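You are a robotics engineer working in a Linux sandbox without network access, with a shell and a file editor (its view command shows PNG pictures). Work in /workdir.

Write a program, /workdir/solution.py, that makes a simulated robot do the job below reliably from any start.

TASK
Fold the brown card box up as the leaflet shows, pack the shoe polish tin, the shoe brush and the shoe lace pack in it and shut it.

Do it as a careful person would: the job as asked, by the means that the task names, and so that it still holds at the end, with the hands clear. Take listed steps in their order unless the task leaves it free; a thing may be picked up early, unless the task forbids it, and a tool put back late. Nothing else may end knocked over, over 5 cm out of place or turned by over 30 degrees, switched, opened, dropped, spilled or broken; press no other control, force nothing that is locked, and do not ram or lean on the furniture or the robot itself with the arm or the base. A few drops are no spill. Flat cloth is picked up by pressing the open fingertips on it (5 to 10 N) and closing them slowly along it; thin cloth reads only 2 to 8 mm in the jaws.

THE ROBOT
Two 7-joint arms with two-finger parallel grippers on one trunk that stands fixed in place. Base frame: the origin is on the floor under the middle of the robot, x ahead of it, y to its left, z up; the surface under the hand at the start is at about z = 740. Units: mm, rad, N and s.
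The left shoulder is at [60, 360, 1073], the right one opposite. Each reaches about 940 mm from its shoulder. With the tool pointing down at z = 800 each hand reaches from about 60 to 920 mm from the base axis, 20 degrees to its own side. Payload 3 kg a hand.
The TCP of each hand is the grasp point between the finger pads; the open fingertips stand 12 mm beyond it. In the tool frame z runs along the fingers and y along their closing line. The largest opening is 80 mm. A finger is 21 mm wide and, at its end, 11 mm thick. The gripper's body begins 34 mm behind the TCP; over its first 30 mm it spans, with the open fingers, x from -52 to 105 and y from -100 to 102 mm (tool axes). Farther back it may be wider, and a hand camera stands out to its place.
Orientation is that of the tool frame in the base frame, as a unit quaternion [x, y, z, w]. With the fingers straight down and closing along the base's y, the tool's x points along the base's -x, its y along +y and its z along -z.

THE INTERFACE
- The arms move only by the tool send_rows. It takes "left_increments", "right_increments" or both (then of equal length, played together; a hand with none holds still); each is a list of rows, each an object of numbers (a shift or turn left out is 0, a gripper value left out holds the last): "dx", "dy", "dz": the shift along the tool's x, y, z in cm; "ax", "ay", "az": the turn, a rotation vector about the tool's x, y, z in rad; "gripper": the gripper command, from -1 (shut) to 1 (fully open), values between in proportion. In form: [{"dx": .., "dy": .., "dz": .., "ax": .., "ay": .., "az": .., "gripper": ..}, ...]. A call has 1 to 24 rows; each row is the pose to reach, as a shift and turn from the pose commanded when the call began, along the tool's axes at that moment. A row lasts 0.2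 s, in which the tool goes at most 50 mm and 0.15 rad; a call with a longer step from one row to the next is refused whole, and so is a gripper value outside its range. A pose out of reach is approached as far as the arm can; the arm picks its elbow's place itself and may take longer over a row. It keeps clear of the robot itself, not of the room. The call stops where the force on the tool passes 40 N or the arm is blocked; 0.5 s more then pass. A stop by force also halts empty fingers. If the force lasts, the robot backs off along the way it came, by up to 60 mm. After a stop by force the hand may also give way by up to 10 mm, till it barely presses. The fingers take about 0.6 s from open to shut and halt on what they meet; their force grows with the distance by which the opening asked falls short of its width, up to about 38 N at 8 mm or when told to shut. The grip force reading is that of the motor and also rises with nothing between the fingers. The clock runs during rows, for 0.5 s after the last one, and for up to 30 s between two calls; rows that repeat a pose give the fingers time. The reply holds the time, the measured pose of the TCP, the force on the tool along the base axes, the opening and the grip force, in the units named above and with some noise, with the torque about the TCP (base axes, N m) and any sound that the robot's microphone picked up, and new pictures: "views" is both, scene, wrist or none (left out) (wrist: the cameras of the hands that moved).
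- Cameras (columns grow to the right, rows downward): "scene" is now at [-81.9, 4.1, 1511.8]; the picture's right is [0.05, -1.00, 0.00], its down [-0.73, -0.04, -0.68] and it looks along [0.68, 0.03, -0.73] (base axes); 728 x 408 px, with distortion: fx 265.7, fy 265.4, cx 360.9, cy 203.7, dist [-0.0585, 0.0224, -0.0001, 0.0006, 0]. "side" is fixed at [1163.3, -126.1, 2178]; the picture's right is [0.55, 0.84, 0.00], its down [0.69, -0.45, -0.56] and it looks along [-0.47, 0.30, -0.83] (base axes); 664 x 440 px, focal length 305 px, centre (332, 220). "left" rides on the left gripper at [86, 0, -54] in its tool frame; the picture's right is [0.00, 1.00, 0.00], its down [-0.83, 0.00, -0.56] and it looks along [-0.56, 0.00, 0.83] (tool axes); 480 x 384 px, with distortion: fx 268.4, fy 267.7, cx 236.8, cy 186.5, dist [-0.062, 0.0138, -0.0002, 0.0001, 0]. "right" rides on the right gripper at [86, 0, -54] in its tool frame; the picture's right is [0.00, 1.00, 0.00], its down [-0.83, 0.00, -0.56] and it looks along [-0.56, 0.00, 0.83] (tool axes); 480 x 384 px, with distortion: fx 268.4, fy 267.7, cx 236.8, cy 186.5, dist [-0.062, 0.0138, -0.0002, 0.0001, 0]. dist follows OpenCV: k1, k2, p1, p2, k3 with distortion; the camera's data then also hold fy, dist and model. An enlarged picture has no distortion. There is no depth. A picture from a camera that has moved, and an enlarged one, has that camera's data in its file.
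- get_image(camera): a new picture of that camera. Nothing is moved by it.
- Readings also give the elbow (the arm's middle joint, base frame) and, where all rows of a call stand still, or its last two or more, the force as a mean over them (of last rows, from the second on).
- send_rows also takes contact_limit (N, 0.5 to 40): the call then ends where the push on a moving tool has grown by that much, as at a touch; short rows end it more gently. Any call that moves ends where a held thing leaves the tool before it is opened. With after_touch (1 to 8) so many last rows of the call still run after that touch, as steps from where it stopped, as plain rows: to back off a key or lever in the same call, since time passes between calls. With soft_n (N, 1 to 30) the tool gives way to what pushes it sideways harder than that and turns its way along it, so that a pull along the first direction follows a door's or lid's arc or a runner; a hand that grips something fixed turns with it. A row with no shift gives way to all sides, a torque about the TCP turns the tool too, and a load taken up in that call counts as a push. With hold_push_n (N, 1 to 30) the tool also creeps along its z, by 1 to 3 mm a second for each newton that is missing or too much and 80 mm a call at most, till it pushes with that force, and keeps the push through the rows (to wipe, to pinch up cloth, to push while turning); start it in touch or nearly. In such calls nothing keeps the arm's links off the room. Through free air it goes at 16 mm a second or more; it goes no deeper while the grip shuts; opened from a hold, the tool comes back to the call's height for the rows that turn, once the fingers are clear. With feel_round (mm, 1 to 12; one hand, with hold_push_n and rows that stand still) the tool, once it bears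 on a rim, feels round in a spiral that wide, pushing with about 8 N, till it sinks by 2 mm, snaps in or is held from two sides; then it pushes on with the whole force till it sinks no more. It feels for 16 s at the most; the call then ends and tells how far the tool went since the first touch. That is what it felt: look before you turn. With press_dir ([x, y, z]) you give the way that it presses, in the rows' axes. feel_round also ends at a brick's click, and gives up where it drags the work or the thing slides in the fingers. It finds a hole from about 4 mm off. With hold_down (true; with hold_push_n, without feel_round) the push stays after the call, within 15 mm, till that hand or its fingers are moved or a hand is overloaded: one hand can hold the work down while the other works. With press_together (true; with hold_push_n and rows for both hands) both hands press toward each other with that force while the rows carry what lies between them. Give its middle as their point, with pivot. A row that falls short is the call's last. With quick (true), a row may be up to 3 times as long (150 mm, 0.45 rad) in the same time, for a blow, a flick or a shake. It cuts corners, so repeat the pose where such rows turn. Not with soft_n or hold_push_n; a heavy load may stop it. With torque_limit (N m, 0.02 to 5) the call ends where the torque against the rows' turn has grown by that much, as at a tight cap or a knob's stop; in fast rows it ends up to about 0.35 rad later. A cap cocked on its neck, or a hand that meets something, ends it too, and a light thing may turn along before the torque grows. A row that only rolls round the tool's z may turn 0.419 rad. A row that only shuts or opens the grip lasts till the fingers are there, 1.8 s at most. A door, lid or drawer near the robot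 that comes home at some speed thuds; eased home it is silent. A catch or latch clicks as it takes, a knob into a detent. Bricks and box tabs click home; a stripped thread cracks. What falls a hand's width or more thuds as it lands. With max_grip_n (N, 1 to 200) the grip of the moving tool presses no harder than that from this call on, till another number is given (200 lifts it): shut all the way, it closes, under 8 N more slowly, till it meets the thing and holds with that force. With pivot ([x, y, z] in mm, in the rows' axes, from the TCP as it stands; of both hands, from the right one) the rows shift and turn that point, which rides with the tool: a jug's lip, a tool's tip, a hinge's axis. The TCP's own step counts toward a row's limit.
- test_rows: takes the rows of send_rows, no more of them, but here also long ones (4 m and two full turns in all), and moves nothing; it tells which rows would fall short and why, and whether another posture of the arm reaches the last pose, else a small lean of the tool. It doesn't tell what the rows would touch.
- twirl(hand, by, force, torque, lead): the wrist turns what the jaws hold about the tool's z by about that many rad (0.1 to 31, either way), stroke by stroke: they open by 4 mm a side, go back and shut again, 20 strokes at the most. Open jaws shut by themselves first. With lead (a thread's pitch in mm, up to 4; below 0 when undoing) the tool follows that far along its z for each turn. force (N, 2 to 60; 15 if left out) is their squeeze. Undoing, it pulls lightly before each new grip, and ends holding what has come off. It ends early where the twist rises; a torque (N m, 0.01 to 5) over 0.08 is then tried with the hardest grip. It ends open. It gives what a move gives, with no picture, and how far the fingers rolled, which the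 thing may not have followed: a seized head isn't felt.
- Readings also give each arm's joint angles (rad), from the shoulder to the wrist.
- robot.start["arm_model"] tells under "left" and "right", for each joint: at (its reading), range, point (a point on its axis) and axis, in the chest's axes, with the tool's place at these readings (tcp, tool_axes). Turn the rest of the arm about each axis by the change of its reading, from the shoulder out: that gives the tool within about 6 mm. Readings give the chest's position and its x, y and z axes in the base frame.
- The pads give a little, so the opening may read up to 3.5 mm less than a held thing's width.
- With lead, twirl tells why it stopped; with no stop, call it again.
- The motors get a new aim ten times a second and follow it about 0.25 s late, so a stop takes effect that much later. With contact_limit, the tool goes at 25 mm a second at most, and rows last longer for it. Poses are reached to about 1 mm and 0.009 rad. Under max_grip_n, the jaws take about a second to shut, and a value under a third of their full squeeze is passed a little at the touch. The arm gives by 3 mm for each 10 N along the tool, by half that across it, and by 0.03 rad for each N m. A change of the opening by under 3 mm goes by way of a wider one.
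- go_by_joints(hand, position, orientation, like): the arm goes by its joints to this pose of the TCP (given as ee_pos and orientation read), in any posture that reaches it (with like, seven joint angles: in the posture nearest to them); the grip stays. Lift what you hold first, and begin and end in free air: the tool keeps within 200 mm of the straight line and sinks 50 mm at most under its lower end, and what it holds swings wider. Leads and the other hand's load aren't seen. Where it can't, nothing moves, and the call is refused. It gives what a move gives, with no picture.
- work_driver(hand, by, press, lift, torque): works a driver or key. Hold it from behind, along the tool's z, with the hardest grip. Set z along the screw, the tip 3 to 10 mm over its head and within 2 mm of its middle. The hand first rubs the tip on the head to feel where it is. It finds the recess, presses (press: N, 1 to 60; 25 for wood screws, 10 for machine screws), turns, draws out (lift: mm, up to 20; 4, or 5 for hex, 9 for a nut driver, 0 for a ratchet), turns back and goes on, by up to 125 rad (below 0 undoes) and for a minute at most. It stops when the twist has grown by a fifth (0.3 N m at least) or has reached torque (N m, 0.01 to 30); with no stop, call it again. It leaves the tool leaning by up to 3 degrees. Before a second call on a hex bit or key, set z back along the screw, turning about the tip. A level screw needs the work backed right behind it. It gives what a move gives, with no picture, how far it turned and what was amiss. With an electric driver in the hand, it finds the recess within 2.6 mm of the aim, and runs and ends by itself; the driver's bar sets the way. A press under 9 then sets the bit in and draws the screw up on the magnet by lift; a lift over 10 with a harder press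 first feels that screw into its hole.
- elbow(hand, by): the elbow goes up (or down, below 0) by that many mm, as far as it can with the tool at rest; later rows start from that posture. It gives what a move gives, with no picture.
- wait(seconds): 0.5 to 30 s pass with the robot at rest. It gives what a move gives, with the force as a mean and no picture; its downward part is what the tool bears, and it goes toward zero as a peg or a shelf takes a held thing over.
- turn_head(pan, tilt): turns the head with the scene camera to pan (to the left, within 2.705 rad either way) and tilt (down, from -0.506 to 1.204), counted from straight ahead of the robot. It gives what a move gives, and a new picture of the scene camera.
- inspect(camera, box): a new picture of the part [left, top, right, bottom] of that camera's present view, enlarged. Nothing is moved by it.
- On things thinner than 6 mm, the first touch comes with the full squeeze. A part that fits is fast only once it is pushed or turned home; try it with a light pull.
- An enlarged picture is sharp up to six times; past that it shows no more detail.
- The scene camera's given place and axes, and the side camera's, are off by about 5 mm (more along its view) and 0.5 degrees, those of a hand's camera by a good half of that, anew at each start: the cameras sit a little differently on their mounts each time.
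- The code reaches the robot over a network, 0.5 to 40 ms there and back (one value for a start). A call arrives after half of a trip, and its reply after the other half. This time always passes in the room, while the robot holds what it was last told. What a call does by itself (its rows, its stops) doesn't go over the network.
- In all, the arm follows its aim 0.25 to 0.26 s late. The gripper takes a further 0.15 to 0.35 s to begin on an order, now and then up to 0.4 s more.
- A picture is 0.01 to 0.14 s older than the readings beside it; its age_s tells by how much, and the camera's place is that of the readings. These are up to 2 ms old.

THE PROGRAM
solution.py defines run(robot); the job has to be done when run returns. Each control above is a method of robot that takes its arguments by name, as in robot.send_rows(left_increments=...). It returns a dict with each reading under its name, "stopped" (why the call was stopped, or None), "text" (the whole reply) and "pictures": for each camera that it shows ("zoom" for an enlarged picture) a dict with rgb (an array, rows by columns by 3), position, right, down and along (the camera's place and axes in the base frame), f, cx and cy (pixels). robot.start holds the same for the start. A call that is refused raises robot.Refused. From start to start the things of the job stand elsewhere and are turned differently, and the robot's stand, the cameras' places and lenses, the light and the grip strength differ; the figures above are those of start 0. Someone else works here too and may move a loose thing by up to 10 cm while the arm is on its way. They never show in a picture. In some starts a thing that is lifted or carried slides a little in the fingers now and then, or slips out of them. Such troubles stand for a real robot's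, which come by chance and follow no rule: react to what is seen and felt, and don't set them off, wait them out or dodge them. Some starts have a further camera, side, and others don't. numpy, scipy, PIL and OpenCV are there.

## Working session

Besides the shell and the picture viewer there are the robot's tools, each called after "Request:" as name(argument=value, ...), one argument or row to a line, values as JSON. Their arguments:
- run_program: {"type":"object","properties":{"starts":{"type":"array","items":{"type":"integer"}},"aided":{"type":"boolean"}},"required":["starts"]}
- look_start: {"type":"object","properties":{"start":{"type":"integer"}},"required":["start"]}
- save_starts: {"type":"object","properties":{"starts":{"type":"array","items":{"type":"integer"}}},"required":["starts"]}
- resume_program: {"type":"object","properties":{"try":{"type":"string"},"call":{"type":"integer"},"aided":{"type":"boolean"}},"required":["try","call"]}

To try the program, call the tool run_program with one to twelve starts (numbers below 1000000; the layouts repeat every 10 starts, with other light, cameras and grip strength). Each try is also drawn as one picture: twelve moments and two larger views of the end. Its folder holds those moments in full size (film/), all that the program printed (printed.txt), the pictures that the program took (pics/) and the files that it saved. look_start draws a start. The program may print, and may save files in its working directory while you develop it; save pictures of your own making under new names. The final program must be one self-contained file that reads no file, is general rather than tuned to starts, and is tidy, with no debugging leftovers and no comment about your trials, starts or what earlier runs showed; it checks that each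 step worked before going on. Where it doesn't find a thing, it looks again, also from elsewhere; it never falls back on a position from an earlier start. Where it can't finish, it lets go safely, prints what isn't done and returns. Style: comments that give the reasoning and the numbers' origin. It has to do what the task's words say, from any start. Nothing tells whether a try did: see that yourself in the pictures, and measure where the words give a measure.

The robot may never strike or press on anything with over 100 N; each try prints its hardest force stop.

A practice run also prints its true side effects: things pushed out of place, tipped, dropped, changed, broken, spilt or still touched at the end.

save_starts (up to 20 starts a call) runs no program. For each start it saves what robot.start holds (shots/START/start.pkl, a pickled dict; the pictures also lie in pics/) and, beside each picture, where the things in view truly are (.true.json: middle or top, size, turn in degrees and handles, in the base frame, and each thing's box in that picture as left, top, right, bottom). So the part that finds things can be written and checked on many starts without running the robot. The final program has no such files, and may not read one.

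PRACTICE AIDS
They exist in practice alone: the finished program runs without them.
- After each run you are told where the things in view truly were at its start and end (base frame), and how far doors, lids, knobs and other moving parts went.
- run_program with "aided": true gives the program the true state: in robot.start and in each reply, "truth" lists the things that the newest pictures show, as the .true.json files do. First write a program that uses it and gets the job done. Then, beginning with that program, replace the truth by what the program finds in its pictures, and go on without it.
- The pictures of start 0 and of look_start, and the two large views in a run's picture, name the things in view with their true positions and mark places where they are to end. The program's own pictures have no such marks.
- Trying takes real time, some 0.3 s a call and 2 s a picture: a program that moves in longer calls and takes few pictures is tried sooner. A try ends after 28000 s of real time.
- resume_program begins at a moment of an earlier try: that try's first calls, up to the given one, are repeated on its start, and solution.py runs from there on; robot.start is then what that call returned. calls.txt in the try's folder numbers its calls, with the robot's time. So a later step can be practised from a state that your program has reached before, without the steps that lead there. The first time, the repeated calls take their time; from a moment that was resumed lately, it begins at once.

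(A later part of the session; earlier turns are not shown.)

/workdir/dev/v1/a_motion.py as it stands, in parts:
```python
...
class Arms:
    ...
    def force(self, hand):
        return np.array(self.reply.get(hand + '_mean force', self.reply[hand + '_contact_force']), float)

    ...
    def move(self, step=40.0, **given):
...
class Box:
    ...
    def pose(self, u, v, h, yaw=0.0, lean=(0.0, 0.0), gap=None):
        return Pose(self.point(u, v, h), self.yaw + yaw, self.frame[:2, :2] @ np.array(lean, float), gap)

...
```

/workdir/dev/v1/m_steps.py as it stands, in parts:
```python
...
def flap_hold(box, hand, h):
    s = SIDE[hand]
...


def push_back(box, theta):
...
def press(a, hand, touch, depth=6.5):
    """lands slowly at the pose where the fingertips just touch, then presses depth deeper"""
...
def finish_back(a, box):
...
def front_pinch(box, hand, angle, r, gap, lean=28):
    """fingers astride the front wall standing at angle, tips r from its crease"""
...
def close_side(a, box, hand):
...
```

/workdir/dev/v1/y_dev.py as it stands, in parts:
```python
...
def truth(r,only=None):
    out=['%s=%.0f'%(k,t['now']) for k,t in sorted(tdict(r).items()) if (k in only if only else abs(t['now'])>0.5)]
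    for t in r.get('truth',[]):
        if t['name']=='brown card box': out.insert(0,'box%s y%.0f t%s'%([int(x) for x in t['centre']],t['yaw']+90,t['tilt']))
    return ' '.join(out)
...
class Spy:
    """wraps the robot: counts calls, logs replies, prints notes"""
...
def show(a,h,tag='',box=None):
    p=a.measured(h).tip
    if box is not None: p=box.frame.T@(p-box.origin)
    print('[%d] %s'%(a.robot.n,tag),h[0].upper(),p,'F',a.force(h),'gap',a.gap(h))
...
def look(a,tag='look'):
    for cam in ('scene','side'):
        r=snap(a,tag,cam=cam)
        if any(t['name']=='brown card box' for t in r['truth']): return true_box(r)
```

```bash
cd /workdir && cat dev/v1/m_steps.py dev/v1/y_dev.py dev/v1/z_run.py dev/mk.sh dev/lg.py dev/mont.py dev/vt.py
```

```text
def drag(a, box, goal):
    """both hands press on the side flaps and slide the blank"""
    def at(b, hand, h):
        return b.pose(0, 150 * SIDE[hand], h, yaw=-b.yaw, gap=0)
    a.move(**{h: at(box, h, 60) for h in SIDE})
    a.move(**{h: at(box, h, 6) for h in SIDE})
    a.move(step=4, **{h: at(box, h, -1.5) for h in SIDE})
    for h in SIDE: show(a, h, 'press')
    way = [Box(box.origin + (goal.origin - box.origin) * t, box.yaw + (goal.yaw - box.yaw) * t) for t in (0.25, 0.5, 0.75, 1)]
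    a.move(step=5, **{h: [at(b, h, -1.5) for b in way] for h in SIDE})
    for h in SIDE: show(a, h, 'dragged')
    a.move(**{h: at(goal, h, 70) for h in SIDE})


PITCH = 36.0


def under_edge(box, crease, length, angle):
    """finger under the front edge of whatever turns about the crease at u"""
    edge = np.array([crease, 0.0]) + length * np.array([-cosd(angle), sind(angle)])
    slope = max(90 - PITCH, angle)
    u, h = edge + 16 * np.array([cosd(slope), -sind(slope)]) - 10.5 * np.array([cosd(PITCH), sind(PITCH)])
    return box.pose(u, -66, h, 0, (PITCH, 0), 0)


def push_front(box, theta, r=38):
    """finger pose that holds the front wall at theta, touching it r from the crease"""
    d = np.array([-cosd(theta), sind(theta)]); n = np.array([sind(theta), cosd(theta)])
    e = np.array([cosd(PITCH), sind(PITCH)])
    touch = np.array([-48.5, 1.0]) + r * d - 1.0 * n
    u, h = touch - 10.5 * e * np.clip(sind(theta + PITCH) * 4, -1, 1)
    return box.pose(u, -66, h, 0, (PITCH, 0), 0)


def raise_front(a, box):
    back = lambda h: box.pose(68, 36, h, -180, (-20, 0), 56)
    hold = lambda h: box.pose(14, 44, h, -180, (-14, 0), 44)
    clear = box.pose(-116, -66, -24, 0, (PITCH, 0), 0)
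    a.move(left=back(70), right=box.pose(-116, -120, 60, 0, (15, 0), 0))
    a.move(left=back(12), right=clear)
    a.move(step=5, left=back(-2.5))
    show(a, 'left', 'back', box)
    a.move(step=15, right=[under_edge(box, 48.5, 149, t) for t in (-2, 10, 25, 40, 56)])
    a.reply = a.robot.wait(seconds=2.5)
    show(a, 'right', 'pre', box); snap(a, 'pre')
    away = under_edge(box, 48.5, 149, 20)
    a.move(step=20, right=[under_edge(box, 48.5, 149, t) for t in (42, 30, 20)] + [away._replace(tip=away.tip + box.frame @ [-35, 0, -5]), clear._replace(tip=clear.tip + box.frame @ [-15, 0, 0])])
    snap(a, 'pre_rest')
    a.move(step=20, left=[back(45), hold(45), hold(25)])
    snap(a, 'free')
    a.move(step=6, left=hold(-3.5))
    show(a, 'left', 'hold', box); snap(a, 'hold')
    a.move(step=8, right=[clear] + [under_edge(box, -48.5, 52, t) for t in (0, 20, 40, 55)] + [push_front(box, t) for t in (75, 90, 105, 122)])
    snap(a, 'f122')
    for t in (134, 137, 140, 143, 146):
        a.move(step=5, right=[push_front(box, t)] * 3)
        show(a, 'right', t, box)
        if np.linalg.norm(a.force('right')) > 3: break
    a.reply = a.robot.wait(seconds=3)
    show(a, 'right', 'over', box); snap(a, 'fover')
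    a.move(step=12, right=[push_front(box, t, 40) for t in (120, 100, 65)])
    a.move(right=[box.pose(-90, -150, 100, -30, (10, 10), 0)])


def flap_hold(box, hand, h):
    s = SIDE[hand]
    return box.pose(0, 172 * s, h, -90 * s, (0, -10 * s), 64)


def push_back(box, theta):
    d = np.array([cosd(theta), sind(theta)]); n = np.array([-sind(theta), cosd(theta)])
    lean = np.interp(theta, (20, 40), (48, 60))
    v = np.interp(theta, (20, 40), (-101, -96))
    ramp = 10.5 * sind(lean) + (117 + v + 10.5 * cosd(lean)) * cosd(lean) / sind(lean)
    reach = 11.5 * sind(theta) + max(ramp * cosd(theta), -9 * cosd(theta)) + 1
    u, h = np.array([48.5, 1.0]) + np.interp(theta, (20, 80, 140), (116, 98, 86)) * d - reach * n
    return box.pose(u, v, max(h, 11.5), -90, (0, lean), 0)


def press(a, hand, touch, depth=6.5):
    """lands slowly at the pose where the fingertips just touch, then presses depth deeper"""
    at = lambda dz: touch._replace(tip=touch.tip + [0, 0, dz])
    a.move(step=12, **{hand: at(4)})
    for attempt in range(3):
        a.move(step=2, **{hand: at(-depth)})
        if a.force(hand)[2] > 1.3 * depth and not a.reply['stopped']:
            break
    show(a, hand, 'press')


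def raise_back(a, box):
    hold = lambda h: box.pose(-14, 20, h, 0, (0, 0), 50)
    under = push_back(box, 17)
    aside = under._replace(tip=under.tip + box.frame @ [0, -42, 0])
    a.move(right=[box.pose(60, -175, 90, -90, (0, 45), 0), aside._replace(tip=aside.tip + [0, 0, 22])])
    a.move(step=6, right=aside)
    a.move(step=15, right=under)
    a.move(left=[a.raised('left', 85), hold(85), hold(25)])
    press(a, 'left', hold(2))
    a.move(step=12, right=[push_back(box, t) for t in (25, 35, 50, 65, 78)])
    a.reply = a.robot.wait(seconds=1.5)
    a.move(step=20, right=[push_back(box, t) for t in (60, 45, 33)])
    a.move(left=[hold(75), flap_hold(box, 'left', 75)])
    finish_back(a, box)


def finish_back(a, box):
    press(a, 'left', flap_hold(box, 'left', 3.8), 8)
    a.move(step=15, right=[push_back(box, t) for t in (35, 45, 60, 80, 90, 100, 120, 135, 149)])
    a.reply = a.robot.wait(seconds=4)
    show(a, 'right', '149', box); snap(a, 'b149'); snap(a, 'b149', cam='side')
    a.move(step=20, right=[push_back(box, t) for t in (130, 115, 100, 90, 80, 66)])
    end = a.aim['right']
    a.move(right=end._replace(tip=end.tip + box.frame @ [0, -80, 0]))


def fold_ears(a, box, hand):
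    s, other = SIDE[hand], OTHER[hand]
    def at(u, v, h, gap=0, lean=48):
        return box.pose(u, v * s, h, 90 * s, (0, -lean * s), gap)
    a.move(**{hand: at(25, 170, 70, 80), other: flap_hold(box, other, 60)})
    a.move(**{hand: at(25, 142, 32, 80), other: flap_hold(box, other, 20)})
    press(a, other, flap_hold(box, other, 3.8), 8)
    a.move(step=8, **{hand: at(25, 117, 14, 80)})
    a.grip(hand, 30)
    a.move(step=8, **{hand: [at(12, 106, 14, 30), at(3, 94, 14, 30)]})
    snap(a, 'hook')
    a.move(step=25, **{hand: [at(18, 118, 16, 30), at(18, 142, 30, 30), at(-74, 142, 30, 0)]})
    a.move(step=10, **{hand: [at(-74, 118, 14), at(-48, 116, 14), at(-34, 106, 14), at(-28, 94, 14)]})
    snap(a, 'hook')
    a.move(step=20, **{hand: [at(-45, 125, 16), at(-45, 142, 30), at(0, 142, 30, 80)]})
    a.move(step=8, **{hand: [at(0, 125, 16, 80), at(0, 106, 15, 80, 54)]})
    a.grip(hand, 48)
    a.move(step=5, **{hand: at(0, 77, 15, 48, 54)})
    show(a, hand, 'in', box); snap(a, 'e120')
    a.grip(hand, 70)
    a.reply = a.robot.wait(seconds=3)
    show(a, hand, 'open', box); snap(a, 'e140')
    a.grip(hand, 44)
    a.move(step=15, **{hand: [at(0, 125, 22, 44, 54)]})
    a.move(**{hand: at(0, 170, 70, 44), other: flap_hold(box, other, 60)})


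def front_pinch(box, hand, angle, r, gap, lean=28):
    """fingers astride the front wall standing at angle, tips r from its crease"""
    s = SIDE[hand]
    upright = box.pose(-48.5, 48 * s, 1 + r, -90 * s, (0, -lean * s), gap)
    spin = turn(box.frame[:, 1] * np.radians(angle - 90))
    pivot = box.point(-48.5, 0, 1)
    return pose_from(hand, pivot + spin @ (upright.tip - pivot), spin @ axes(upright), gap)


def close_side(a, box, hand):
    s, other = SIDE[hand], OTHER[hand]
    front = box.angles.get('fW', 81)
    def scoop(alpha, r, lean):
        """side posture, the upper tip corner on the flap's outside r from the side crease"""
        w, h = np.array([-r * cosd(alpha) - sind(alpha), 1 + r * sind(alpha) - cosd(alpha)]) - 10.5 * np.array([cosd(lean), sind(lean)])
        return box.pose(-22, (81 - w) * s, h, 90 * s, (0, -lean * s), 0)
    def low(v, h):
        return box.pose(-22, v * s, h, 90 * s, (0, -36 * s), 0)
    def fork(w, h, tilt, gap):
        """fingers along v, the inner pad's tip corner at w inside the side crease"""
        w, h = np.array([w, h]) - gap / 2 * np.array([cosd(tilt), sind(tilt)])
        return box.pose(-6, (81 - w) * s, h, 0, (0, -tilt * s), gap)
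    a.move(**{other: front_pinch(box, other, front, 90, 26), hand: low(210, 60)})
    a.move(step=15, **{other: front_pinch(box, other, front, 35, 26), hand: low(210, 13)})
    print('pinch', a.grip(other, 0))
    held = front_pinch(box, other, 89, 35, 0)
    a.move(step=5, **{other: [held] + [box.rolled(other, held, -81 * s, t * s) for t in (4, 8)]})
    show(a, other, 'rolled', box); snap(a, 'rolled')
    a.move(step=12, **{hand: low(172, 13)})
    a.move(step=8, **{other: [box.rolled(other, held, -81 * s, 4 * s), held], hand: [low(172, 18), scoop(15, 86, 42)]})
    snap(a, 'under')
    a.move(step=10, **{hand: [scoop(30, 80, 52), scoop(45, 72, 58), scoop(60, 60, 60), scoop(75, 45, 60), scoop(91, 40, 60)]})
    a.reply = a.robot.wait(seconds=2)
    show(a, hand, 'up', box); snap(a, 'up')
    a.move(step=20, **{hand: [scoop(70, 48, 60), scoop(48, 70, 60), box.pose(-22, 190 * s, 45, 90 * s, (0, -55 * s), 0)]})
    snap(a, 'uprest')
    a.move(**{hand: [box.pose(-10, 215 * s, 60, 45 * s, (0, -35 * s), 34), fork(-115, 62, 27, 34)]})
    a.move(step=14, **{hand: [fork(-72, 60, 27, 34), fork(-42, 76, 27, 34), fork(-12, 84, 25, 34)]})
    show(a, hand, 't0', box); snap(a, 't0')
    a.move(step=8, **{hand: [fork(10, 80, 25, 34), fork(23, 68, 25, 34)]})
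    show(a, hand, 't60', box); snap(a, 't60')
    a.move(step=6, **{hand: [fork(28, 56, 25, 34)]})
    show(a, hand, 't90', box); snap(a, 't90')
    a.move(step=6, **{hand: [fork(30, 43, 15, 34), fork(31, 26, 0, 34)]})
    show(a, hand, 't130', box); snap(a, 't130')
    a.move(step=3, **{hand: [fork(28, 26, 0, 34)]})
    a.grip(hand, 22)
    a.move(step=5, **{hand: [fork(19, 24, 0, 22), fork(18, 12, 0, 22)]})
    show(a, hand, 't160', box); snap(a, 't160')
    a.move(step=3, **{hand: [fork(13.5, 12, 0, 22)]})
    a.grip(hand, 4)
    a.reply = a.robot.wait(seconds=1)
    show(a, hand, 'shut', box); snap(a, 'shut')
    a.grip(hand, 24); a.grip(other, 26)
    a.move(**{hand: a.raised(hand, 80), other: front_pinch(box, other, 89, 90, 26)})
    a.move(**{hand: box.pose(-30, 190 * s, 130, 0, (0, 0), 30), other: box.pose(-50, -190 * s, 130, 45 * s, (0, 0), 30)})
import pickle, time
np.set_printoptions(precision=1, suppress=True, linewidth=200)
SHORT={'left':'L','right':'R','front':'f','back':'b','wall':'W','outer':'o','inner':'i','ear':'E','top':'t','lid':'Lid','wing':'w','tuck':'tuck','flap':''}
def tdict(r):
    return {''.join(SHORT[w] for w in t['name'].split()[3:]):t for t in r.get('truth',[]) if 'now' in t}
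def truth(r,only=None):
    out=['%s=%.0f'%(k,t['now']) for k,t in sorted(tdict(r).items()) if (k in only if only else abs(t['now'])>0.5)]
    for t in r.get('truth',[]):
        if t['name']=='brown card box': out.insert(0,'box%s y%.0f t%s'%([int(x) for x in t['centre']],t['yaw']+90,t['tilt']))
    return ' '.join(out)
def proj(c,P):
    d=np.asarray(P,float)-c['position']; z=d@c['along']
    return np.array([c['f']*(d@c['right'])/z+c['cx'],c['f']*(d@c['down'])/z+c['cy']])
class Spy:
    """wraps the robot: counts calls, logs replies, prints notes"""
    def __init__(s,r,n0=0): s._r=r; s.start=r.start; s.Refused=r.Refused; s.n=n0; s.log=[]; s.cams={}; s.k=0; s.only=None
    def __getattr__(s,name):
        f=getattr(s._r,name)
        def g(**kw):
            r=f(**kw); s.n+=1
            s.log.append((s.n,name,{k:v for k,v in kw.items()},{k:v for k,v in r.items() if k!='pictures'})); pickle.dump(s.log,open('log.pkl','wb'))
            if name in('send_rows','wait'):
                notes=[l[:230] for l in r['text'].split('\n') if l.strip() and (l.split(':')[0] not in r or 'reach' in l or 'ound' in l) and 'joints allow' not in l and 'icture' not in l]
                if notes or r['stopped']: print('   NOTE',s.n,r['stopped'],notes)
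            return r
        return g
CAM9={}
def snap(a,tag,P=(595,10,790),cam='scene',w=125):
    s=a.robot
    if cam not in s.cams: s.cams[cam]=(s.start.get('pictures',{}).get(cam) or s.get_image(camera=cam)['pictures'][cam])
    c=s.cams[cam]
    if cam=='side': w=w*0.8
    u=proj(c,P); h=w*c['rgb'].shape[0]/c['rgb'].shape[1]
    r=s.inspect(camera=cam,box=[int(u[0]-w/2),int(u[1]-h/2),int(u[0]+w/2),int(u[1]+h/2)])
    s.k+=1
    cv2.imwrite('s%02d_%s.png'%(s.k,tag),r['pictures']['zoom']['rgb'][:,:,::-1])
    print('[%d] %s'%(s.n,tag),truth(r,s.only))
    return r
def wsnap(a,tag,hand):
    s=a.robot; r=s.get_image(camera=hand); s.k+=1
    cv2.imwrite('s%02d_%s.png'%(s.k,tag),r['pictures'][hand]['rgb'][:,:,::-1])
    print('[%d] %s'%(s.n,tag),truth(r,s.only))
    return r
def show(a,h,tag='',box=None):
    p=a.measured(h).tip
    if box is not None: p=box.frame.T@(p-box.origin)
    print('[%d] %s'%(a.robot.n,tag),h[0].upper(),p,'F',a.force(h),'gap',a.gap(h))
def true_box(r):
    T=tdict(r); b=[t for t in r['truth'] if t['name']=='brown card box'][0]
    yaw=b['yaw']+90
    if 'LoW' in T and 'RoW' in T:
        d=np.array(T['LoW']['pivot'])-T['RoW']['pivot']; yaw=0.5*yaw+0.5*np.degrees(np.arctan2(-d[0],d[1]))
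    return Box([b['centre'][0],b['centre'][1],740.0],yaw,{k:t['now'] for k,t in T.items()})
def look(a,tag='look'):
    for cam in ('scene','side'):
        r=snap(a,tag,cam=cam)
        if any(t['name']=='brown card box' for t in r['truth']): return true_box(r)

def run(robot):
    a=Arms(Spy(robot,47))
    box=look(a)
    finish_back(a,box)
    box=look(a)
    fold_ears(a,box,'right')
    box=look(a)
    fold_ears(a,box,'left')
    box=look(a)
    close_side(a,box,'right')
    box=look(a)
#!/bin/sh
cd /workdir; cat dev/v1/[a-z]_*.py > solution.py; python3 -m py_compile solution.py
import pickle,sys
L=pickle.load(open('/workdir/runs/%s/log.pkl'%sys.argv[1],'rb'))
ns=set(map(int,sys.argv[2:]))
for n,name,kw,r in L:
    if n in ns and "left_ee_pos" in r:
        print(n,name,{k:(len(v) if isinstance(v,list) else v) for k,v in kw.items()})
        for h in('left','right'): print('   ',h[0],r[h+'_ee_pos'],r[h+'_orientation'],'F',r[h+'_contact_force'],'T',r[h+'_torque'],'g',r[h+'_finger_gap'],'elb',r[h+'_elbow'])
import sys,glob
from PIL import Image, ImageDraw
def mont(files,cols,out,scale=1.0):
    ims=[Image.open(f).convert('RGB') for f in files]
    ims=[i.resize((int(i.width*scale),int(i.height*scale)),Image.LANCZOS) for i in ims]
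    w=max(i.width for i in ims);h=max(i.height for i in ims)
    rows=(len(ims)+cols-1)//cols
    W=Image.new('RGB',(w*cols,h*rows))
    for k,i in enumerate(ims):
        ImageDraw.Draw(i).text((3,3),files[k].split('/')[-1],fill=(255,255,0))
        W.paste(i,((k%cols)*w,(k//cols)*h))
    W.save(out)
if __name__=='__main__':
    mont(sys.argv[3:],int(sys.argv[1]),'/tmp/m.png',float(sys.argv[2]))
import numpy as np, cv2, json
def load(f):
    c=json.load(open(f[:-4]+'.json')); c['rgb']=cv2.imread(f)[:,:,::-1].copy(); return c
def project(c,P):
    d=np.asarray(P,float)-np.array(c['position'])
    z=d@np.array(c['along']); x=d@np.array(c['right'])/z; y=d@np.array(c['down'])/z
    if 'dist' in c:
        k1,k2,p1,p2,k3=c['dist']; r2=x*x+y*y; k=1+k1*r2+k2*r2*r2+k3*r2**3
        x,y=x*k+2*p1*x*y+p2*(r2+2*x*x), y*k+p1*(r2+2*y*y)+2*p2*x*y
    u=np.stack([c['f']*x+c['cx'],c.get('fy',c['f'])*y+c['cy']],-1)
    u[z<=0]=-1e4
    return u
def ortho(cs,x0,x1,y0,y1,z,s):
    xs=np.arange(x1,x0,-1/s); ys=np.arange(y1,y0,-1/s)
    X,Y=np.meshgrid(xs,ys,indexing='ij'); P=np.stack([X,Y,np.full_like(X,z)],-1)
    out=np.zeros(X.shape+(3,),np.uint8)
    for c in cs:
        u=project(c,P).astype(np.float32); h,w=c['rgb'].shape[:2]
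        ok=(u[...,0]>=0)&(u[...,0]<=w-1)&(u[...,1]>=0)&(u[...,1]<=h-1)
        im=cv2.remap(c['rgb'],u[...,0],u[...,1],cv2.INTER_LINEAR)
        out[ok]=im[ok]
    return out
```

View /workdir/start0/pics/000_scene.png

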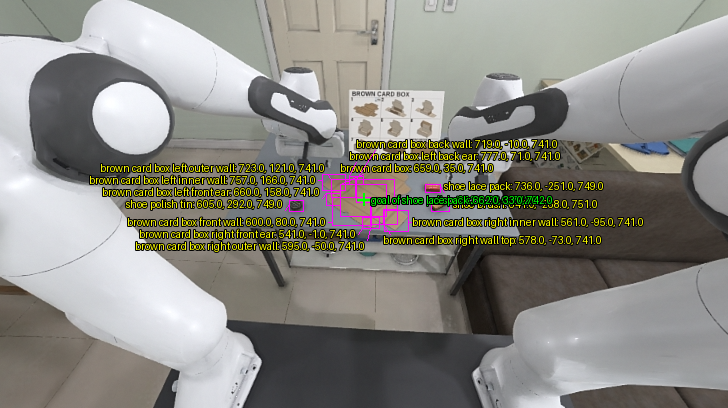

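```bash
cd /workdir && ls runs/022_start9 && cat runs/022_start9/printed.txt | cut -c1-260 && python3 dev/mont.py 4 0.55 runs/022_start9/s1[4-9]*.png runs/022_start9/s2*.png
```

```text
calls.txt
film
film.png
log.pkl
pics
printed.txt
s01_look.png
s02_b149.png
s03_b149.png
s04_look.png
s05_hook.png
s06_hook.png
s07_e120.png
s08_e140.png
s09_look.png
s10_hook.png
s11_hook.png
s12_e120.png
s13_e140.png
s14_look.png
s15_rolled.png
s16_under.png
s17_up.png
s18_uprest.png
s19_t0.png
s20_t60.png
s21_t90.png
s22_t130.png
s23_t160.png
s24_shut.png
s25_look.png
solution.py
[49] look box[590, 11, 741] y2 t0 LfE=-1 Lid=1 RLidw=2 bW=38
[51] press L [584.1 182.7 743.4] F [-4.4  1.9 18.3] gap 63.2
[53] 149 R [-17.6 -96.4  58.1] F [ 1.4 -0.5 -0.1] gap 0.0
[54] b149 box[588, 11, 747] y2 t3 LWt=1 LbE=-3 LfE=-1 LoW=2 RLidw=34 RbE=-1 RfE=-1
[56] b149 box[588, 11, 747] y2 t3 LWt=1 LbE=-3 LfE=-1 LoW=2 RLidw=34 RbE=-1 RfE=-1
[59] look box[589, 10, 741] y2 t0 LbE=-1 LfE=-1 RLidw=17 RbE=-1
[63] press L [583.1 182.1 743.3] F [-8.1  1.5 18.7] gap 63.3
[67] hook box[589, 10, 742] y2 t0 LbE=-1 LfE=-1 RLidw=18 RbE=76 RfE=-1
[70] hook box[590, 10, 741] y2 t0 LbE=-1 LfE=-1 RbE=36 RfE=74 fW=86
[74] in R [ -0.1 -79.1  16. ] F [ 0.3 -4.   0.5] gap 48.2
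[75] e120 box[590, 10, 743] y2 t1 LbE=-1 LfE=-1 LoW=1 RbE=105 RfE=109 fW=80
[77] open R [  0.3 -79.4  16.1] F [-0.3 -2.2  0.2] gap 69.7
[78] e140 box[590, 10, 743] y2 t1 LbE=-1 LfE=-1 LoW=1 RbE=113 RfE=117 RoW=-1 fW=63
[82] look box[590, 10, 741] y2 t0 LbE=-1 LfE=-1 RLidw=17 RbE=64 RfE=66
[86] press R [ 596.3 -162.2  743.5] F [-5.9 -3.3 18.5] gap 63.6
[90] hook box[590, 10, 743] y2 t2 LbE=77 LfE=-1 LoW=-2 RbE=64 RfE=66 RoW=2
[93] hook box[590, 10, 741] y2 t0 LWt=1 LbE=37 LfE=76 LoW=1 RbE=64 RfE=66 fW=90
[97] in L [ 1.9 79.5 15.3] F [1.5 6.7 1.6] gap 48.5
[98] e120 box[591, 10, 744] y2 t2 LbE=105 LfE=109 LoW=-4 RbE=64 RfE=66 RoW=2 fW=81
[100] open L [ 1.8 80.7 15.9] F [-0.7  2.7  0.3] gap 70.2
[101] e140 box[591, 10, 742] y2 t1 LbE=106 LfE=115 LoW=-2 RbE=64 RfE=66 RoW=1 fW=63
[105] look box[591, 11, 741] y2 t0 LbE=60 LfE=65 RLidw=17 RbE=64 RfE=66
pinch 1.5
[109] rolled L [-49.1  52.1  39.6] F [-0.2 -0.6  0.7] gap 1.5
[110] rolled box[591, 12, 752] y2 t8 LbE=60 LfE=65 LoW=8 RfE=66 bW=65 fW=89
[113] under box[592, 12, 741] y2 t0 LbE=60 LfE=65 LoW=1 RWt=12 RbE=64 RfE=66 RiW=12 RoW=10 bW=65 fW=88
[115] up R [-21.3 -86.9  32.4] F [-0.2 -0.2  0.9] gap 0.1
[116] up box[591, 12, 741] y2 t0 LbE=60 LfE=65 LoW=1 RLidw=17 RWt=145 RbE=84 RfE=87 RiW=7 fW=89
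[118] uprest box[591, 12, 741] y2 t0 LbE=60 LfE=65 LoW=1 RWt=82 RfE=66 RiW=2 bW=66 fW=89
[120] t0 R [  -5.3 -108.9   76.4] F [-0.4 -0.4  0.8] gap 34.1
[121] t0 box[591, 12, 741] y2 t0 LbE=60 LfE=65 LoW=1 RLidw=17 RWt=82 RbE=64 RfE=66 RiW=1 fW=89
[122] t60 R [ -5.9 -74.1  61. ] F [ 1.5 -0.1  0.1] gap 34.1
[123] t60 box[591, 12, 741] y2 t0 LbE=60 LfE=65 LoW=1 RLidw=17 RWt=82 RbE=64 RfE=66 RiW=1 fW=89
[124] t90 R [ -5.1 -68.9  50.4] F [ 0.8 -0.5  3. ] gap 34.0
[125] t90 box[591, 12, 741] y2 t0 LbE=60 LfE=65 LoW=1 RLidw=17 RWt=82 RbE=64 RfE=67 RiW=1 fW=90
[126] t130 R [ -3.7 -68.4  35.5] F [-0.9 -6.2 19. ] gap 33.6
[127] t130 box[590, 13, 741] y3 t0 LbE=60 LfE=65 RLidw=17 RWt=82 RbE=64 RfE=63 RiW=1 bW=66 fW=92
[130] t160 R [ -3.4 -73.7  18.4] F [ 1.7 -1.6 14.7] gap 22.5
[131] t160 box[590, 13, 741] y3 t0 LbE=60 LfE=65 RWt=82 RbE=64 RfE=57 RiW=1 bW=66 fW=92
[134] shut R [ -5.  -78.8  13.9] F [ 1.1 -0.7  5.7] gap 5.0
[135] shut box[591, 12, 741] y2 t0 LbE=60 LfE=65 RWt=81 RbE=64 RfE=50 RiW=1 bW=66 fW=89
[140] look box[591, 12, 741] y2 t0 LbE=60 LfE=65 RLidw=17 RWt=81 RbE=64 RfE=52 RiW=1
```

View /tmp/m.png

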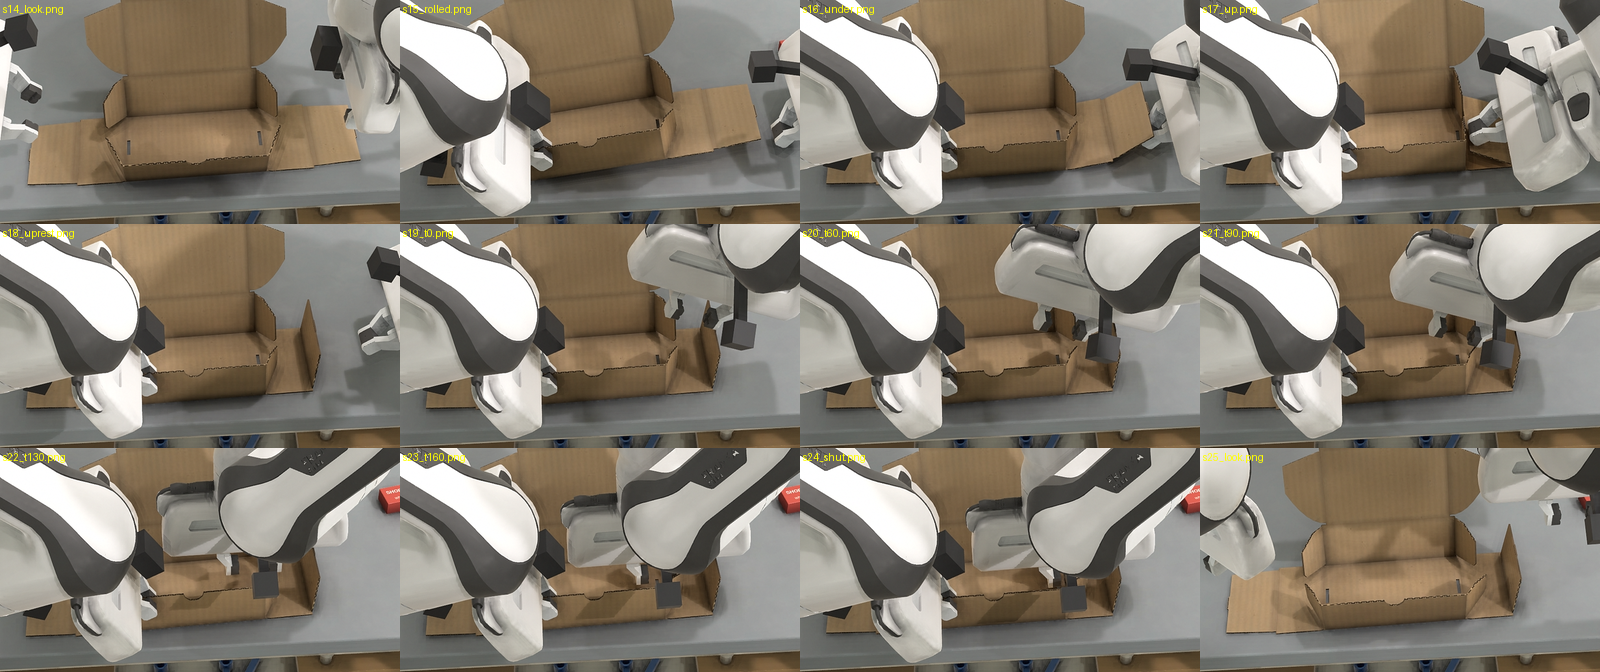

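```bash
cd /workdir && python3 - <<'E'
import re
s=open('dev/v1/m_steps.py').read()
s=s.replace("held = front_pinch(box, other, 89, 35, 0)\n","held = front_pinch(box, other, 72, 35, 0)\n")
s=s.replace("""    a.reply = a.robot.wait(seconds=2)
    show(a, hand, 'up', box); snap(a, 'up')
""","""    snap(a, 'up0')
    a.move(step=5, **{other: front_pinch(box, other, 90, 35, 0)})
    a.reply = a.robot.wait(seconds=1)
    show(a, hand, 'up', box); snap(a, 'up')
""")
open('dev/v1/m_steps.py','w').write(s)
open('dev/v1/z_run.py','w').write('''
def run(robot):
    a=Arms(Spy(robot,105))
    box=look(a)
    close_side(a,box,'right')
    box=look(a)
''')
E
sh dev/mk.sh; sed -n 100,108p runs/022_start9/calls.txt | cut -c1-150
```

```text
100 150.8 s wait
101 150.8 s inspect
102 152.0 s send_rows
103 153.3 s send_rows
104 154.4 s send_rows
105 154.4 s inspect
106 159.8 s send_rows
107 161.2 s send_rows
108 162.3 s send_rows
```

Request:
resume_program(
  try="022_start9",
  call=104,
  aided=true,
)

```text
start 9: the program ran to its end; ended at 203 s after 39 calls; force stops 0; side effects: none; picture: runs/023_start9/film.png
truly, at the start (base frame, mm): brown card box middle [613.0, -2.0, 741.0], turned -90.0 degrees; shoe polish tin middle [624.0, 334.0, 749.0], turned -86.0 degrees; brown card box inside top [617.0, -2.0, 742.0], turned -90.0 degrees; shoe brush middle [615.0, -334.0, 751.0], turned -88.0 degrees; shoe lace pack middle [728.0, -262.0, 749.0], turned -78.0 degrees; brown card box right front ear middle [541.0, -101.0, 741.0], turned to -0.0 degrees (shut 90.0, open 0.0); brown card box right inner wall middle [614.0, -165.0, 741.0], turned to -0.0 degrees (shut 90.0, open 0.0); brown card box right wall top middle [614.0, -137.0, 741.0],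 turned to -0.0 degrees (shut 90.0, open 0.0); brown card box left inner wall middle [613.0, 161.0, 741.0], turned to -0.0 degrees (shut 90.0, open 0.0); brown card box right outer wall middle [613.0, -109.0, 741.0], turned to -0.0 degrees (shut 90.0, open 0.0); brown card box left wall top middle [613.0, 134.0, 741.0], turned to -0.0 degrees (shut 90.0, open 0.0); brown card box left outer wall middle [613.0, 105.0, 741.0], turned to -0.0 degrees (shut 90.0, open 0.0); brown card box left front ear middle [540.0, 97.0, 741.0], turned to -0.0 degrees (shut 90.0, open 0.0); brown card box left back ear middle [686.0, 98.0, 741.0], turned to 0.0 degrees (shut 90.0, open 0.0); brown card box front wall middle [539.0, -2.0, 741.0], turned to 0.0 degrees (shut 90.0, open 0.0); brown card box right back ear middle [686.0, -101.0, 741.0], turned to 0.0 degrees (shut 90.0, open 0.0)
truly, at the end (base frame, mm): brown card box middle [558.0, -1.0, 784.0], turned -87.0 degrees; shoe polish tin middle [624.0, 334.0, 749.0], turned -86.0 degrees; brown card box inside top [561.0, -1.0, 781.0], turned -87.0 degrees; shoe brush middle [615.0, -334.0, 751.0], turned -88.0 degrees; shoe lace pack middle [728.0, -262.0, 749.0], turned -78.0 degrees; brown card box left inner wall middle [551.0, 162.0, 785.0], turned to 0.6 degrees (shut 90.0, open 0.0); brown card box right wall top middle [601.0, -115.0, 803.0], turned to 34.9 degrees (shut 90.0, open 0.0); brown card box right front ear middle [573.0, -83.0, 826.0], turned to 77.7 degrees (shut 90.0, open 0.0); brown card box left wall top middle [552.0, 134.0, 785.0], turned to 0.8 degrees (shut 90.0, open 0.0); brown card box right outer wall middle [581.0, -98.0, 793.0], turned to 47.6 degrees (shut 90.0, open 0.0); brown card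 box left front ear middle [561.0, 90.0, 829.0], turned to 53.2 degrees (shut 90.0, open 0.0); brown card box right inner wall middle [613.0, -92.0, 809.0], turned to 67.9 degrees (shut 90.0, open 0.0); brown card box left outer wall middle [553.0, 106.0, 785.0], turned to 1.0 degrees (shut 90.0, open 0.0); brown card box right back ear middle [609.0, -85.0, 760.0], turned to 65.3 degrees (shut 90.0, open 0.0); brown card box left back ear middle [599.0, 90.0, 759.0], turned to 60.5 degrees (shut 90.0, open 0.0); brown card box front wall middle [557.0, -1.0, 843.0], turned to 80.0 degrees (shut 90.0, open 0.0)
truly, parts that move: brown card box right front ear turns from 90 (shut) to 0 (open) degrees: -0 at the start, -1.2 to 119.1 on the way, 77.7 at the end; brown card box right inner wall turns from 90 (shut) to 0 (open) degrees: -0 at the start, -0 to 120 on the way, 67.9 at the end; brown card box right wall top turns from 90 (shut) to 0 (open) degrees: -0 at the start, -0.2 to 67.9 on the way, 34.9 at the end; brown card box left inner wall turns from 90 (shut) to 0 (open) degrees: -0 at the start, -0 to 0.6 on the way, 0.6 at the end; brown card box right outer wall turns from 90 (shut) to 0 (open) degrees: -0 at the start, -2.1 to 90.5 on the way, 47.6 at the end; brown card box left wall top turns from 90 (shut) to 0 (open) degrees: -0 at the start, -0.2 to 0.9 on the way, 0.8 at the end; brown card box left outer wall turns from 90 (shut) to 0 (open) degrees: -0 at the start, -2.5 to 7.8 on the way, 1 at the end; brown card box left front ear turns from 90 (shut) to 0 (open) degrees: -0 at the start, -1.2 to 117.2 on the way, 53.2 at the end
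[107] look box[591, 10, 741] y2 t0 LbE=61 LfE=67 RLidw=16 RbE=64 RfE=67
pinch 1.7
[111] rolled L [-60.3  51.9  38.6] F [ 0.8 -0.5  2.1] gap 2.0
[112] rolled box[590, 11, 752] y2 t8 LbE=61 LfE=67 LoW=8 RfE=66 bW=65 fW=71
[115] under box[592, 11, 742] y2 t0 LbE=61 LfE=67 LoW=1 RWt=8 RbE=64 RfE=66 RiW=7 RoW=14 fW=72
[117] up0 box[592, 11, 741] y2 t0 LbE=61 LfE=67 LoW=1 RLidw=16 RWt=1 RbE=89 RfE=89 RiW=1 RoW=89 fW=71
[119] up R [-22.1 -86.6  32.1] F [-0.4 -0.9  0.1] gap 0.1
[120] up box[591, 11, 741] y2 t0 LbE=61 LfE=67 LoW=1 RWt=1 RbE=89 RfE=89 RiW=1 RoW=90 bW=64 fW=90
[122] uprest box[591, 10, 741] y2 t0 LbE=61 LfE=67 LoW=1 RWt=1 RfE=86 RiW=1 RoW=45 bW=64 fW=90
[124] t0 R [  -6.7 -108.3   76.9] F [-0.3 -0.6 -0.2] gap 33.9
[125] t0 box[591, 11, 741] y2 t0 LbE=61 LfE=67 LoW=1 RLidw=16 RWt=11 RbE=86 RfE=89 RiW=4 RoW=83 fW=90
[126] t60 R [ -6.5 -73.   61.4] F [-0.4 -2.3  0.6] gap 33.3
[127] t60 box[591, 11, 741] y2 t0 LbE=61 LfE=67 LoW=1 RLidw=16 RWt=46 RbE=92 RfE=90 RiW=15 RoW=90 fW=90
[128] t90 R [ -6.2 -68.2  49.4] F [ 0.1 -0.2  2.7] gap 34.1
[129] t90 box[591, 11, 741] y2 t0 LbE=61 LfE=67 LoW=1 RLidw=16 RWt=65 RbE=93 RfE=90 RiW=23 RoW=90 bW=63 fW=90
[130] t130 R [ -4.4 -68.7  28.9] F [ 2.1 -6.5  5.9] gap 34.2
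[131] t130 box[591, 11, 741] y2 t0 LbE=61 LfE=67 LoW=1 RWt=68 RbE=88 RfE=89 RiW=72 RoW=88 bW=63 fW=90
[134] t160 R [ -6.8 -73.6  11.7] F [-0.1  0.4  0.4] gap 22.0
[135] t160 box[590, 10, 741] y2 t0 LbE=61 LfE=67 LoW=1 RWt=57 RbE=89 RfE=89 RiW=107 RoW=89 bW=63 fW=90
[138] shut R [ -6.6 -78.2  12.1] F [ 0.7 -1.9 -0. ] gap 6.4
[139] shut box[591, 10, 742] y2 t0 LbE=61 LfE=67 LoW=1 RWt=59 RbE=90 RfE=90 RiW=120 RoW=90 bW=64 fW=90
[144] look box[558, -1, 784] y3 t64 LWt=1 LbE=60 LfE=53 LiW=1 LoW=1 RWt=35 RbE=65 RfE=78 RiW=68 RoW=48 fW=80
```

```bash
cd /workdir && python3 dev/mont.py 3 0.7 runs/023_start9/s0[4-9]*.png runs/023_start9/s1[0-2]*.png
```

```text
(no output)
```

View /tmp/m.png

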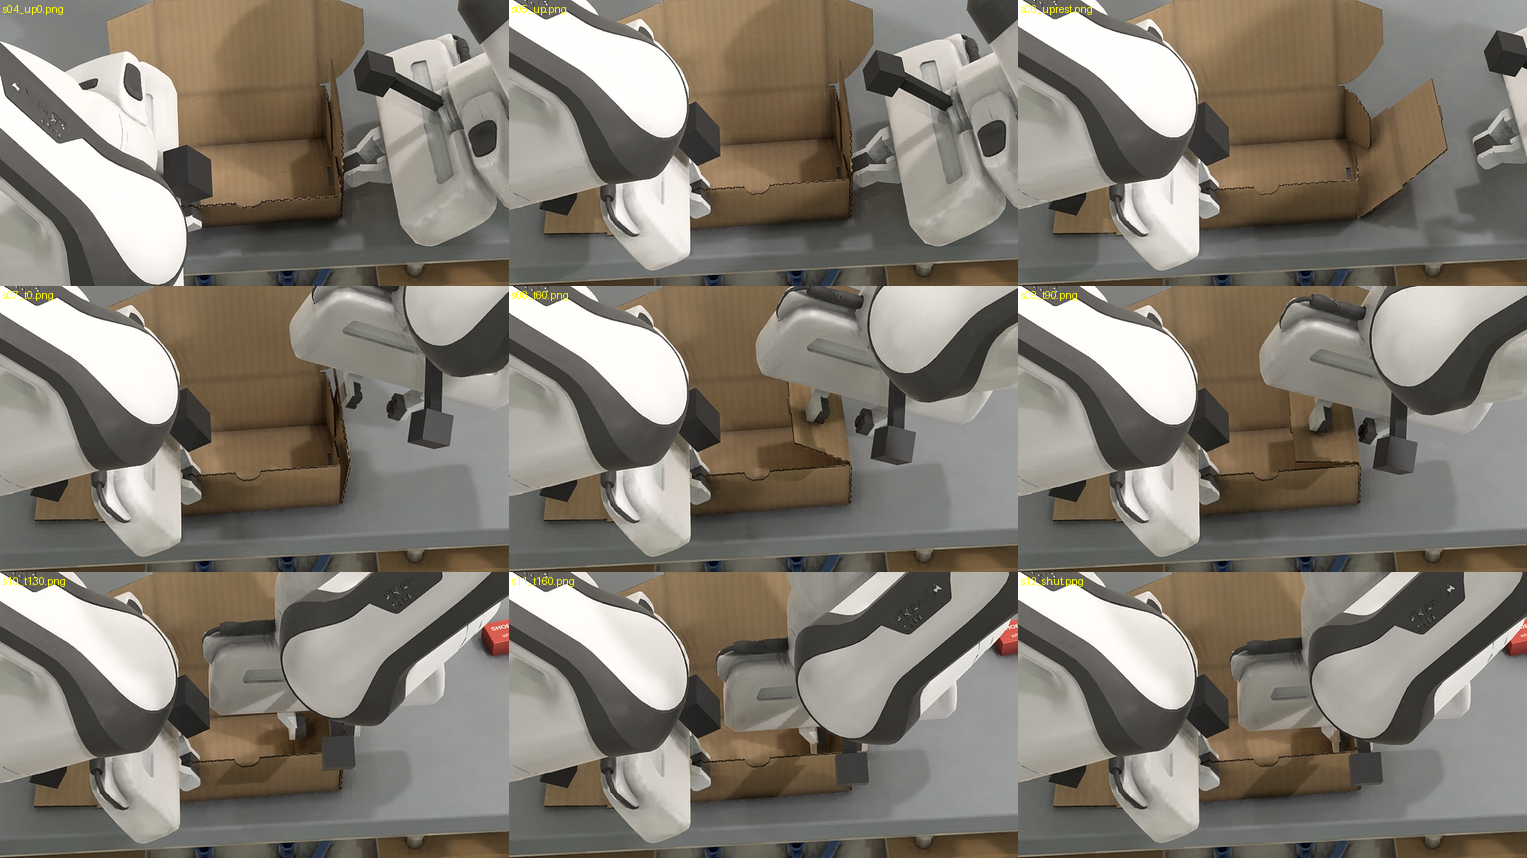

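```bash
cd /workdir
python3 - <<'E'
s=open('dev/v1/m_steps.py').read()
s=s.replace("v = np.interp(theta, (20, 40), (-101, -96))","v = np.interp(theta, (20, 40), (-101, -96))")
a=s.index("def finish_back"); b=s.index("def fold_ears")
s=s[:a]+'''def finish_back(a, box):
    press(a, 'left', flap_hold(box, 'left', 3.8), 8)
    a.move(step=15, right=[push_back(box, t) for t in (35, 45, 60, 80, 90, 100, 120, 138)])
    snap(a, 'b138')
    down = lambda h: box.pose(21, 55, h, -180, (0, 0), 0)
    a.move(left=[flap_hold(box, 'left', 60), box.pose(30, 150, 80, -180, (0, 0), 0), down(80), down(48)])
    snap(a, 'over')
    for t in (140, 144, 148, 152, 156, 160):
        a.move(step=3, left=[down(1 + 38 * np.tan(np.radians(180 - t)) + 1.2)] * 2)
        show(a, 'left', t, box); snap(a, 'b%d' % t, cam='side' if t in (144, 152) else 'scene')
        if a.force('left')[2] > 15: break
    a.move(step=10, left=down(50))
    a.move(left=[down(80), box.pose(30, 150, 80, -180, (0, 0), 64), flap_hold(box, 'left', 60)])
    press(a, 'left', flap_hold(box, 'left', 3.8), 8)
    a.move(step=20, right=[push_back(box, t) for t in (130, 115, 100, 90, 80, 70)])
    end = a.aim['right']
    a.move(right=end._replace(tip=end.tip + box.frame @ [0, -80, 0]))


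'''+s[b:]
open('dev/v1/m_steps.py','w').write(s)
open('dev/v1/z_run.py','w').write('''
def run(robot):
    a=Arms(Spy(robot,47))
    box=look(a)
    finish_back(a,box)
    box=look(a)
    snap(a,'end',cam='side')
''')
s=open('dev/v1/y_dev.py').read()
s=s.replace("""    cv2.imwrite('s%02d_%s.png'%(s.k,tag),r['pictures']['zoom']['rgb'][:,:,::-1])
    print('[%d] %s'%(s.n,tag),truth(r,s.only))""","""    cv2.imwrite('s%02d_%s.png'%(s.k,tag),r['pictures']['zoom']['rgb'][:,:,::-1])
    print('[%d] %s'%(s.n,tag),truth(r,s.only))""")
open('dev/v1/y_dev.py','w').write(s)
E
sh dev/mk.sh
```

```text
(no output)
```

Request:
resume_program(
  try="019_start9",
  call=47,
  aided=true,
)

```text
start 9: the program ran to its end; ended at 106 s after 29 calls; force stops 0; side effects: care box front is still touched; care box left front ear is still touched; care box left side is still touched; picture: runs/024_start9/film.png
truly, at the start (base frame, mm): brown card box middle [613.0, -2.0, 741.0], turned -90.0 degrees; shoe polish tin middle [624.0, 334.0, 749.0], turned -86.0 degrees; brown card box inside top [617.0, -2.0, 742.0], turned -90.0 degrees; shoe brush middle [615.0, -334.0, 751.0], turned -88.0 degrees; shoe lace pack middle [728.0, -262.0, 749.0], turned -78.0 degrees; brown card box right front ear middle [541.0, -101.0, 741.0], turned to -0.0 degrees (shut 90.0, open 0.0); brown card box right inner wall middle [614.0, -165.0, 741.0], turned to -0.0 degrees (shut 90.0, open 0.0); brown card box right wall top middle [614.0, -137.0, 741.0], turned to -0.0 degrees (shut 90.0, open 0.0); brown card box left inner wall middle [613.0, 161.0, 741.0], turned to -0.0 degrees (shut 90.0, open 0.0); brown card box right outer wall middle [613.0, -109.0, 741.0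], turned to -0.0 degrees (shut 90.0, open 0.0); brown card box left wall top middle [613.0, 134.0, 741.0], turned to -0.0 degrees (shut 90.0, open 0.0); brown card box left outer wall middle [613.0, 105.0, 741.0], turned to -0.0 degrees (shut 90.0, open 0.0); brown card box left front ear middle [540.0, 97.0, 741.0], turned to -0.0 degrees (shut 90.0, open 0.0); brown card box left back ear middle [686.0, 98.0, 741.0], turned to 0.0 degrees (shut 90.0, open 0.0); brown card box front wall middle [539.0, -2.0, 741.0], turned to 0.0 degrees (shut 90.0, open 0.0); brown card box right back ear middle [686.0, -101.0, 741.0], turned to 0.0 degrees (shut 90.0, open 0.0)
truly, at the end (base frame, mm): brown card box middle [564.0, 85.0, 744.0], turned -136.0 degrees; shoe polish tin middle [624.0, 334.0, 749.0], turned -86.0 degrees; brown card box inside top [566.0, 82.0, 745.0], turned -136.0 degrees; shoe brush middle [615.0, -334.0, 751.0], turned -88.0 degrees; shoe lace pack middle [728.0, -262.0, 749.0], turned -78.0 degrees; brown card box left front ear middle [597.0, 194.0, 764.0], turned to -0.7 degrees (shut 90.0, open 0.0); brown card box left outer wall middle [640.0, 160.0, 741.0], turned to 2.2 degrees (shut 90.0, open 0.0); brown card box left wall top middle [660.0, 179.0, 741.0], turned to 0.8 degrees (shut 90.0, open 0.0); brown card box front wall middle [526.0, 124.0, 769.0], turned to 77.2 degrees (shut 90.0, open 0.0); brown card box left inner wall middle [680.0, 199.0, 742.0], turned to 0.6 degrees (shut 90.0, open 0.0); brown card box left back ear middle [680.0, 108.0, 758.0], turned to -0.0 degrees (shut 90.0, open 0.0); brown card box back wall middle [610.0, 38.0, 763.0], turned to 47.4 degrees (shut 90.0, open 0.0); brown card box tuck flap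 middle [680.0, -28.0, 869.0], turned to -0.0 degrees (shut 90.0, open 0.0); brown card box right lid wing middle [580.0, -57.0, 825.0], turned to 13.6 degrees (shut 90.0, open 0.0); brown card box left lid wing middle [712.0, 68.0, 815.0], turned to 0.2 degrees (shut 90.0, open 0.0); brown card box right front ear middle [455.0, 55.0, 771.0], turned to -1.2 degrees (shut 90.0, open 0.0)
truly, parts that move: brown card box right front ear turns from 90 (shut) to 0 (open) degrees: -0 at the start, -1.2 to -0 on the way, -1.2 at the end; brown card box right inner wall turns from 90 (shut) to 0 (open) degrees: -0 at the start, -0 to 0.2 on the way, 0.2 at the end; brown card box right wall top turns from 90 (shut) to 0 (open) degrees: -0 at the start, -0.2 to -0 on the way, -0.2 at the end; brown card box left inner wall turns from 90 (shut) to 0 (open) degrees: -0 at the start, -0 to 0.6 on the way, 0.6 at the end; brown card box right outer wall turns from 90 (shut) to 0 (open) degrees: -0 at the start, -0 to 0.1 on the way, 0.1 at the end; brown card box left wall top turns from 90 (shut) to 0 (open) degrees: -0 at the start, -0.2 to 1.3 on the way, 0.8 at the end; brown card box left outer wall turns from 90 (shut) to 0 (open) degrees: -0 at the start, -0 to 2.3 on the way, 2.2 at the end; brown card box left front ear turns from 90 (shut) to 0 (open) degrees: -0 at the start, -1.2 to -0 on the way, -0.7 at the end
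[49] look box[590, 11, 741] y2 t0 LfE=-1 Lid=1 RLidw=2 bW=38
[51] press L [584.  182.2 743.4] F [-4.5  1.8 18. ] gap 63.1
[53] b138 box[589, 11, 748] y2 t4 LWt=1 LbE=-2 LfE=-1 LoW=2 RLidw=26 RfE=-1
[55] over box[554, 71, 750] y-39 t9 LbE=-1 LfE=-1 LoW=1 RLidw=10 bW=55 fW=80
[56] 140 L [21.5 54.5 33.4] F [ 0.3 -0.5  0.2] gap 0.0
[57] b140 box[553, 79, 759] y-42 t15 LbE=-1 LfE=-1 LoW=2 RLidw=13 bW=52 fW=80
[58] 144 L [20.5 54.5 29.5] F [0.3 0.6 0.2] gap 0.0
[60] b144 box[553, 81, 761] y-43 t16 LbE=-1 LfE=-1 LoW=2 RLidw=14 bW=50 fW=79
[61] 148 L [20.8 54.7 25.5] F [0.7 0.2 1.2] gap 0.0
[62] b148 box[552, 85, 766] y-44 t19 LbE=-1 LfE=-1 LoW=2 RLidw=15 bW=48 fW=78
[63] 152 L [20.7 54.6 22.1] F [0.1 1.1 1.9] gap 0.0
[64] b152 box[552, 87, 767] y-44 t20 LWt=1 LbE=-1 LfE=-1 LoW=2 RLidw=18 bW=47 fW=77
[65] 156 L [21.2 54.6 19.5] F [ 0.3 -0.1  2.6] gap 0.0
[66] b156 box[552, 86, 763] y-44 t19 LWt=1 LbE=-1 LfE=-1 LoW=2 RLidw=26 bW=47 fW=77
[67] 160 L [20.8 54.4 16.6] F [-0.1  0.2  2.7] gap 0.0
[68] b160 box[552, 86, 759] y-43 t18 LWt=1 LfE=-1 Lid=1 LoW=2 RLidw=34 bW=47 fW=77
[72] press L [585.5 183.2 743.3] F [-4.4  0.9 18.4] gap 63.7
[75] look box[564, 85, 744] y-46 t2 LWt=1 LfE=-1 LiW=1 LoW=2 RLidw=14 RfE=-1 bW=47 fW=77
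[76] end box[564, 85, 744] y-46 t2 LWt=1 LfE=-1 LiW=1 LoW=2 RLidw=14 RfE=-1 bW=47 fW=77
```

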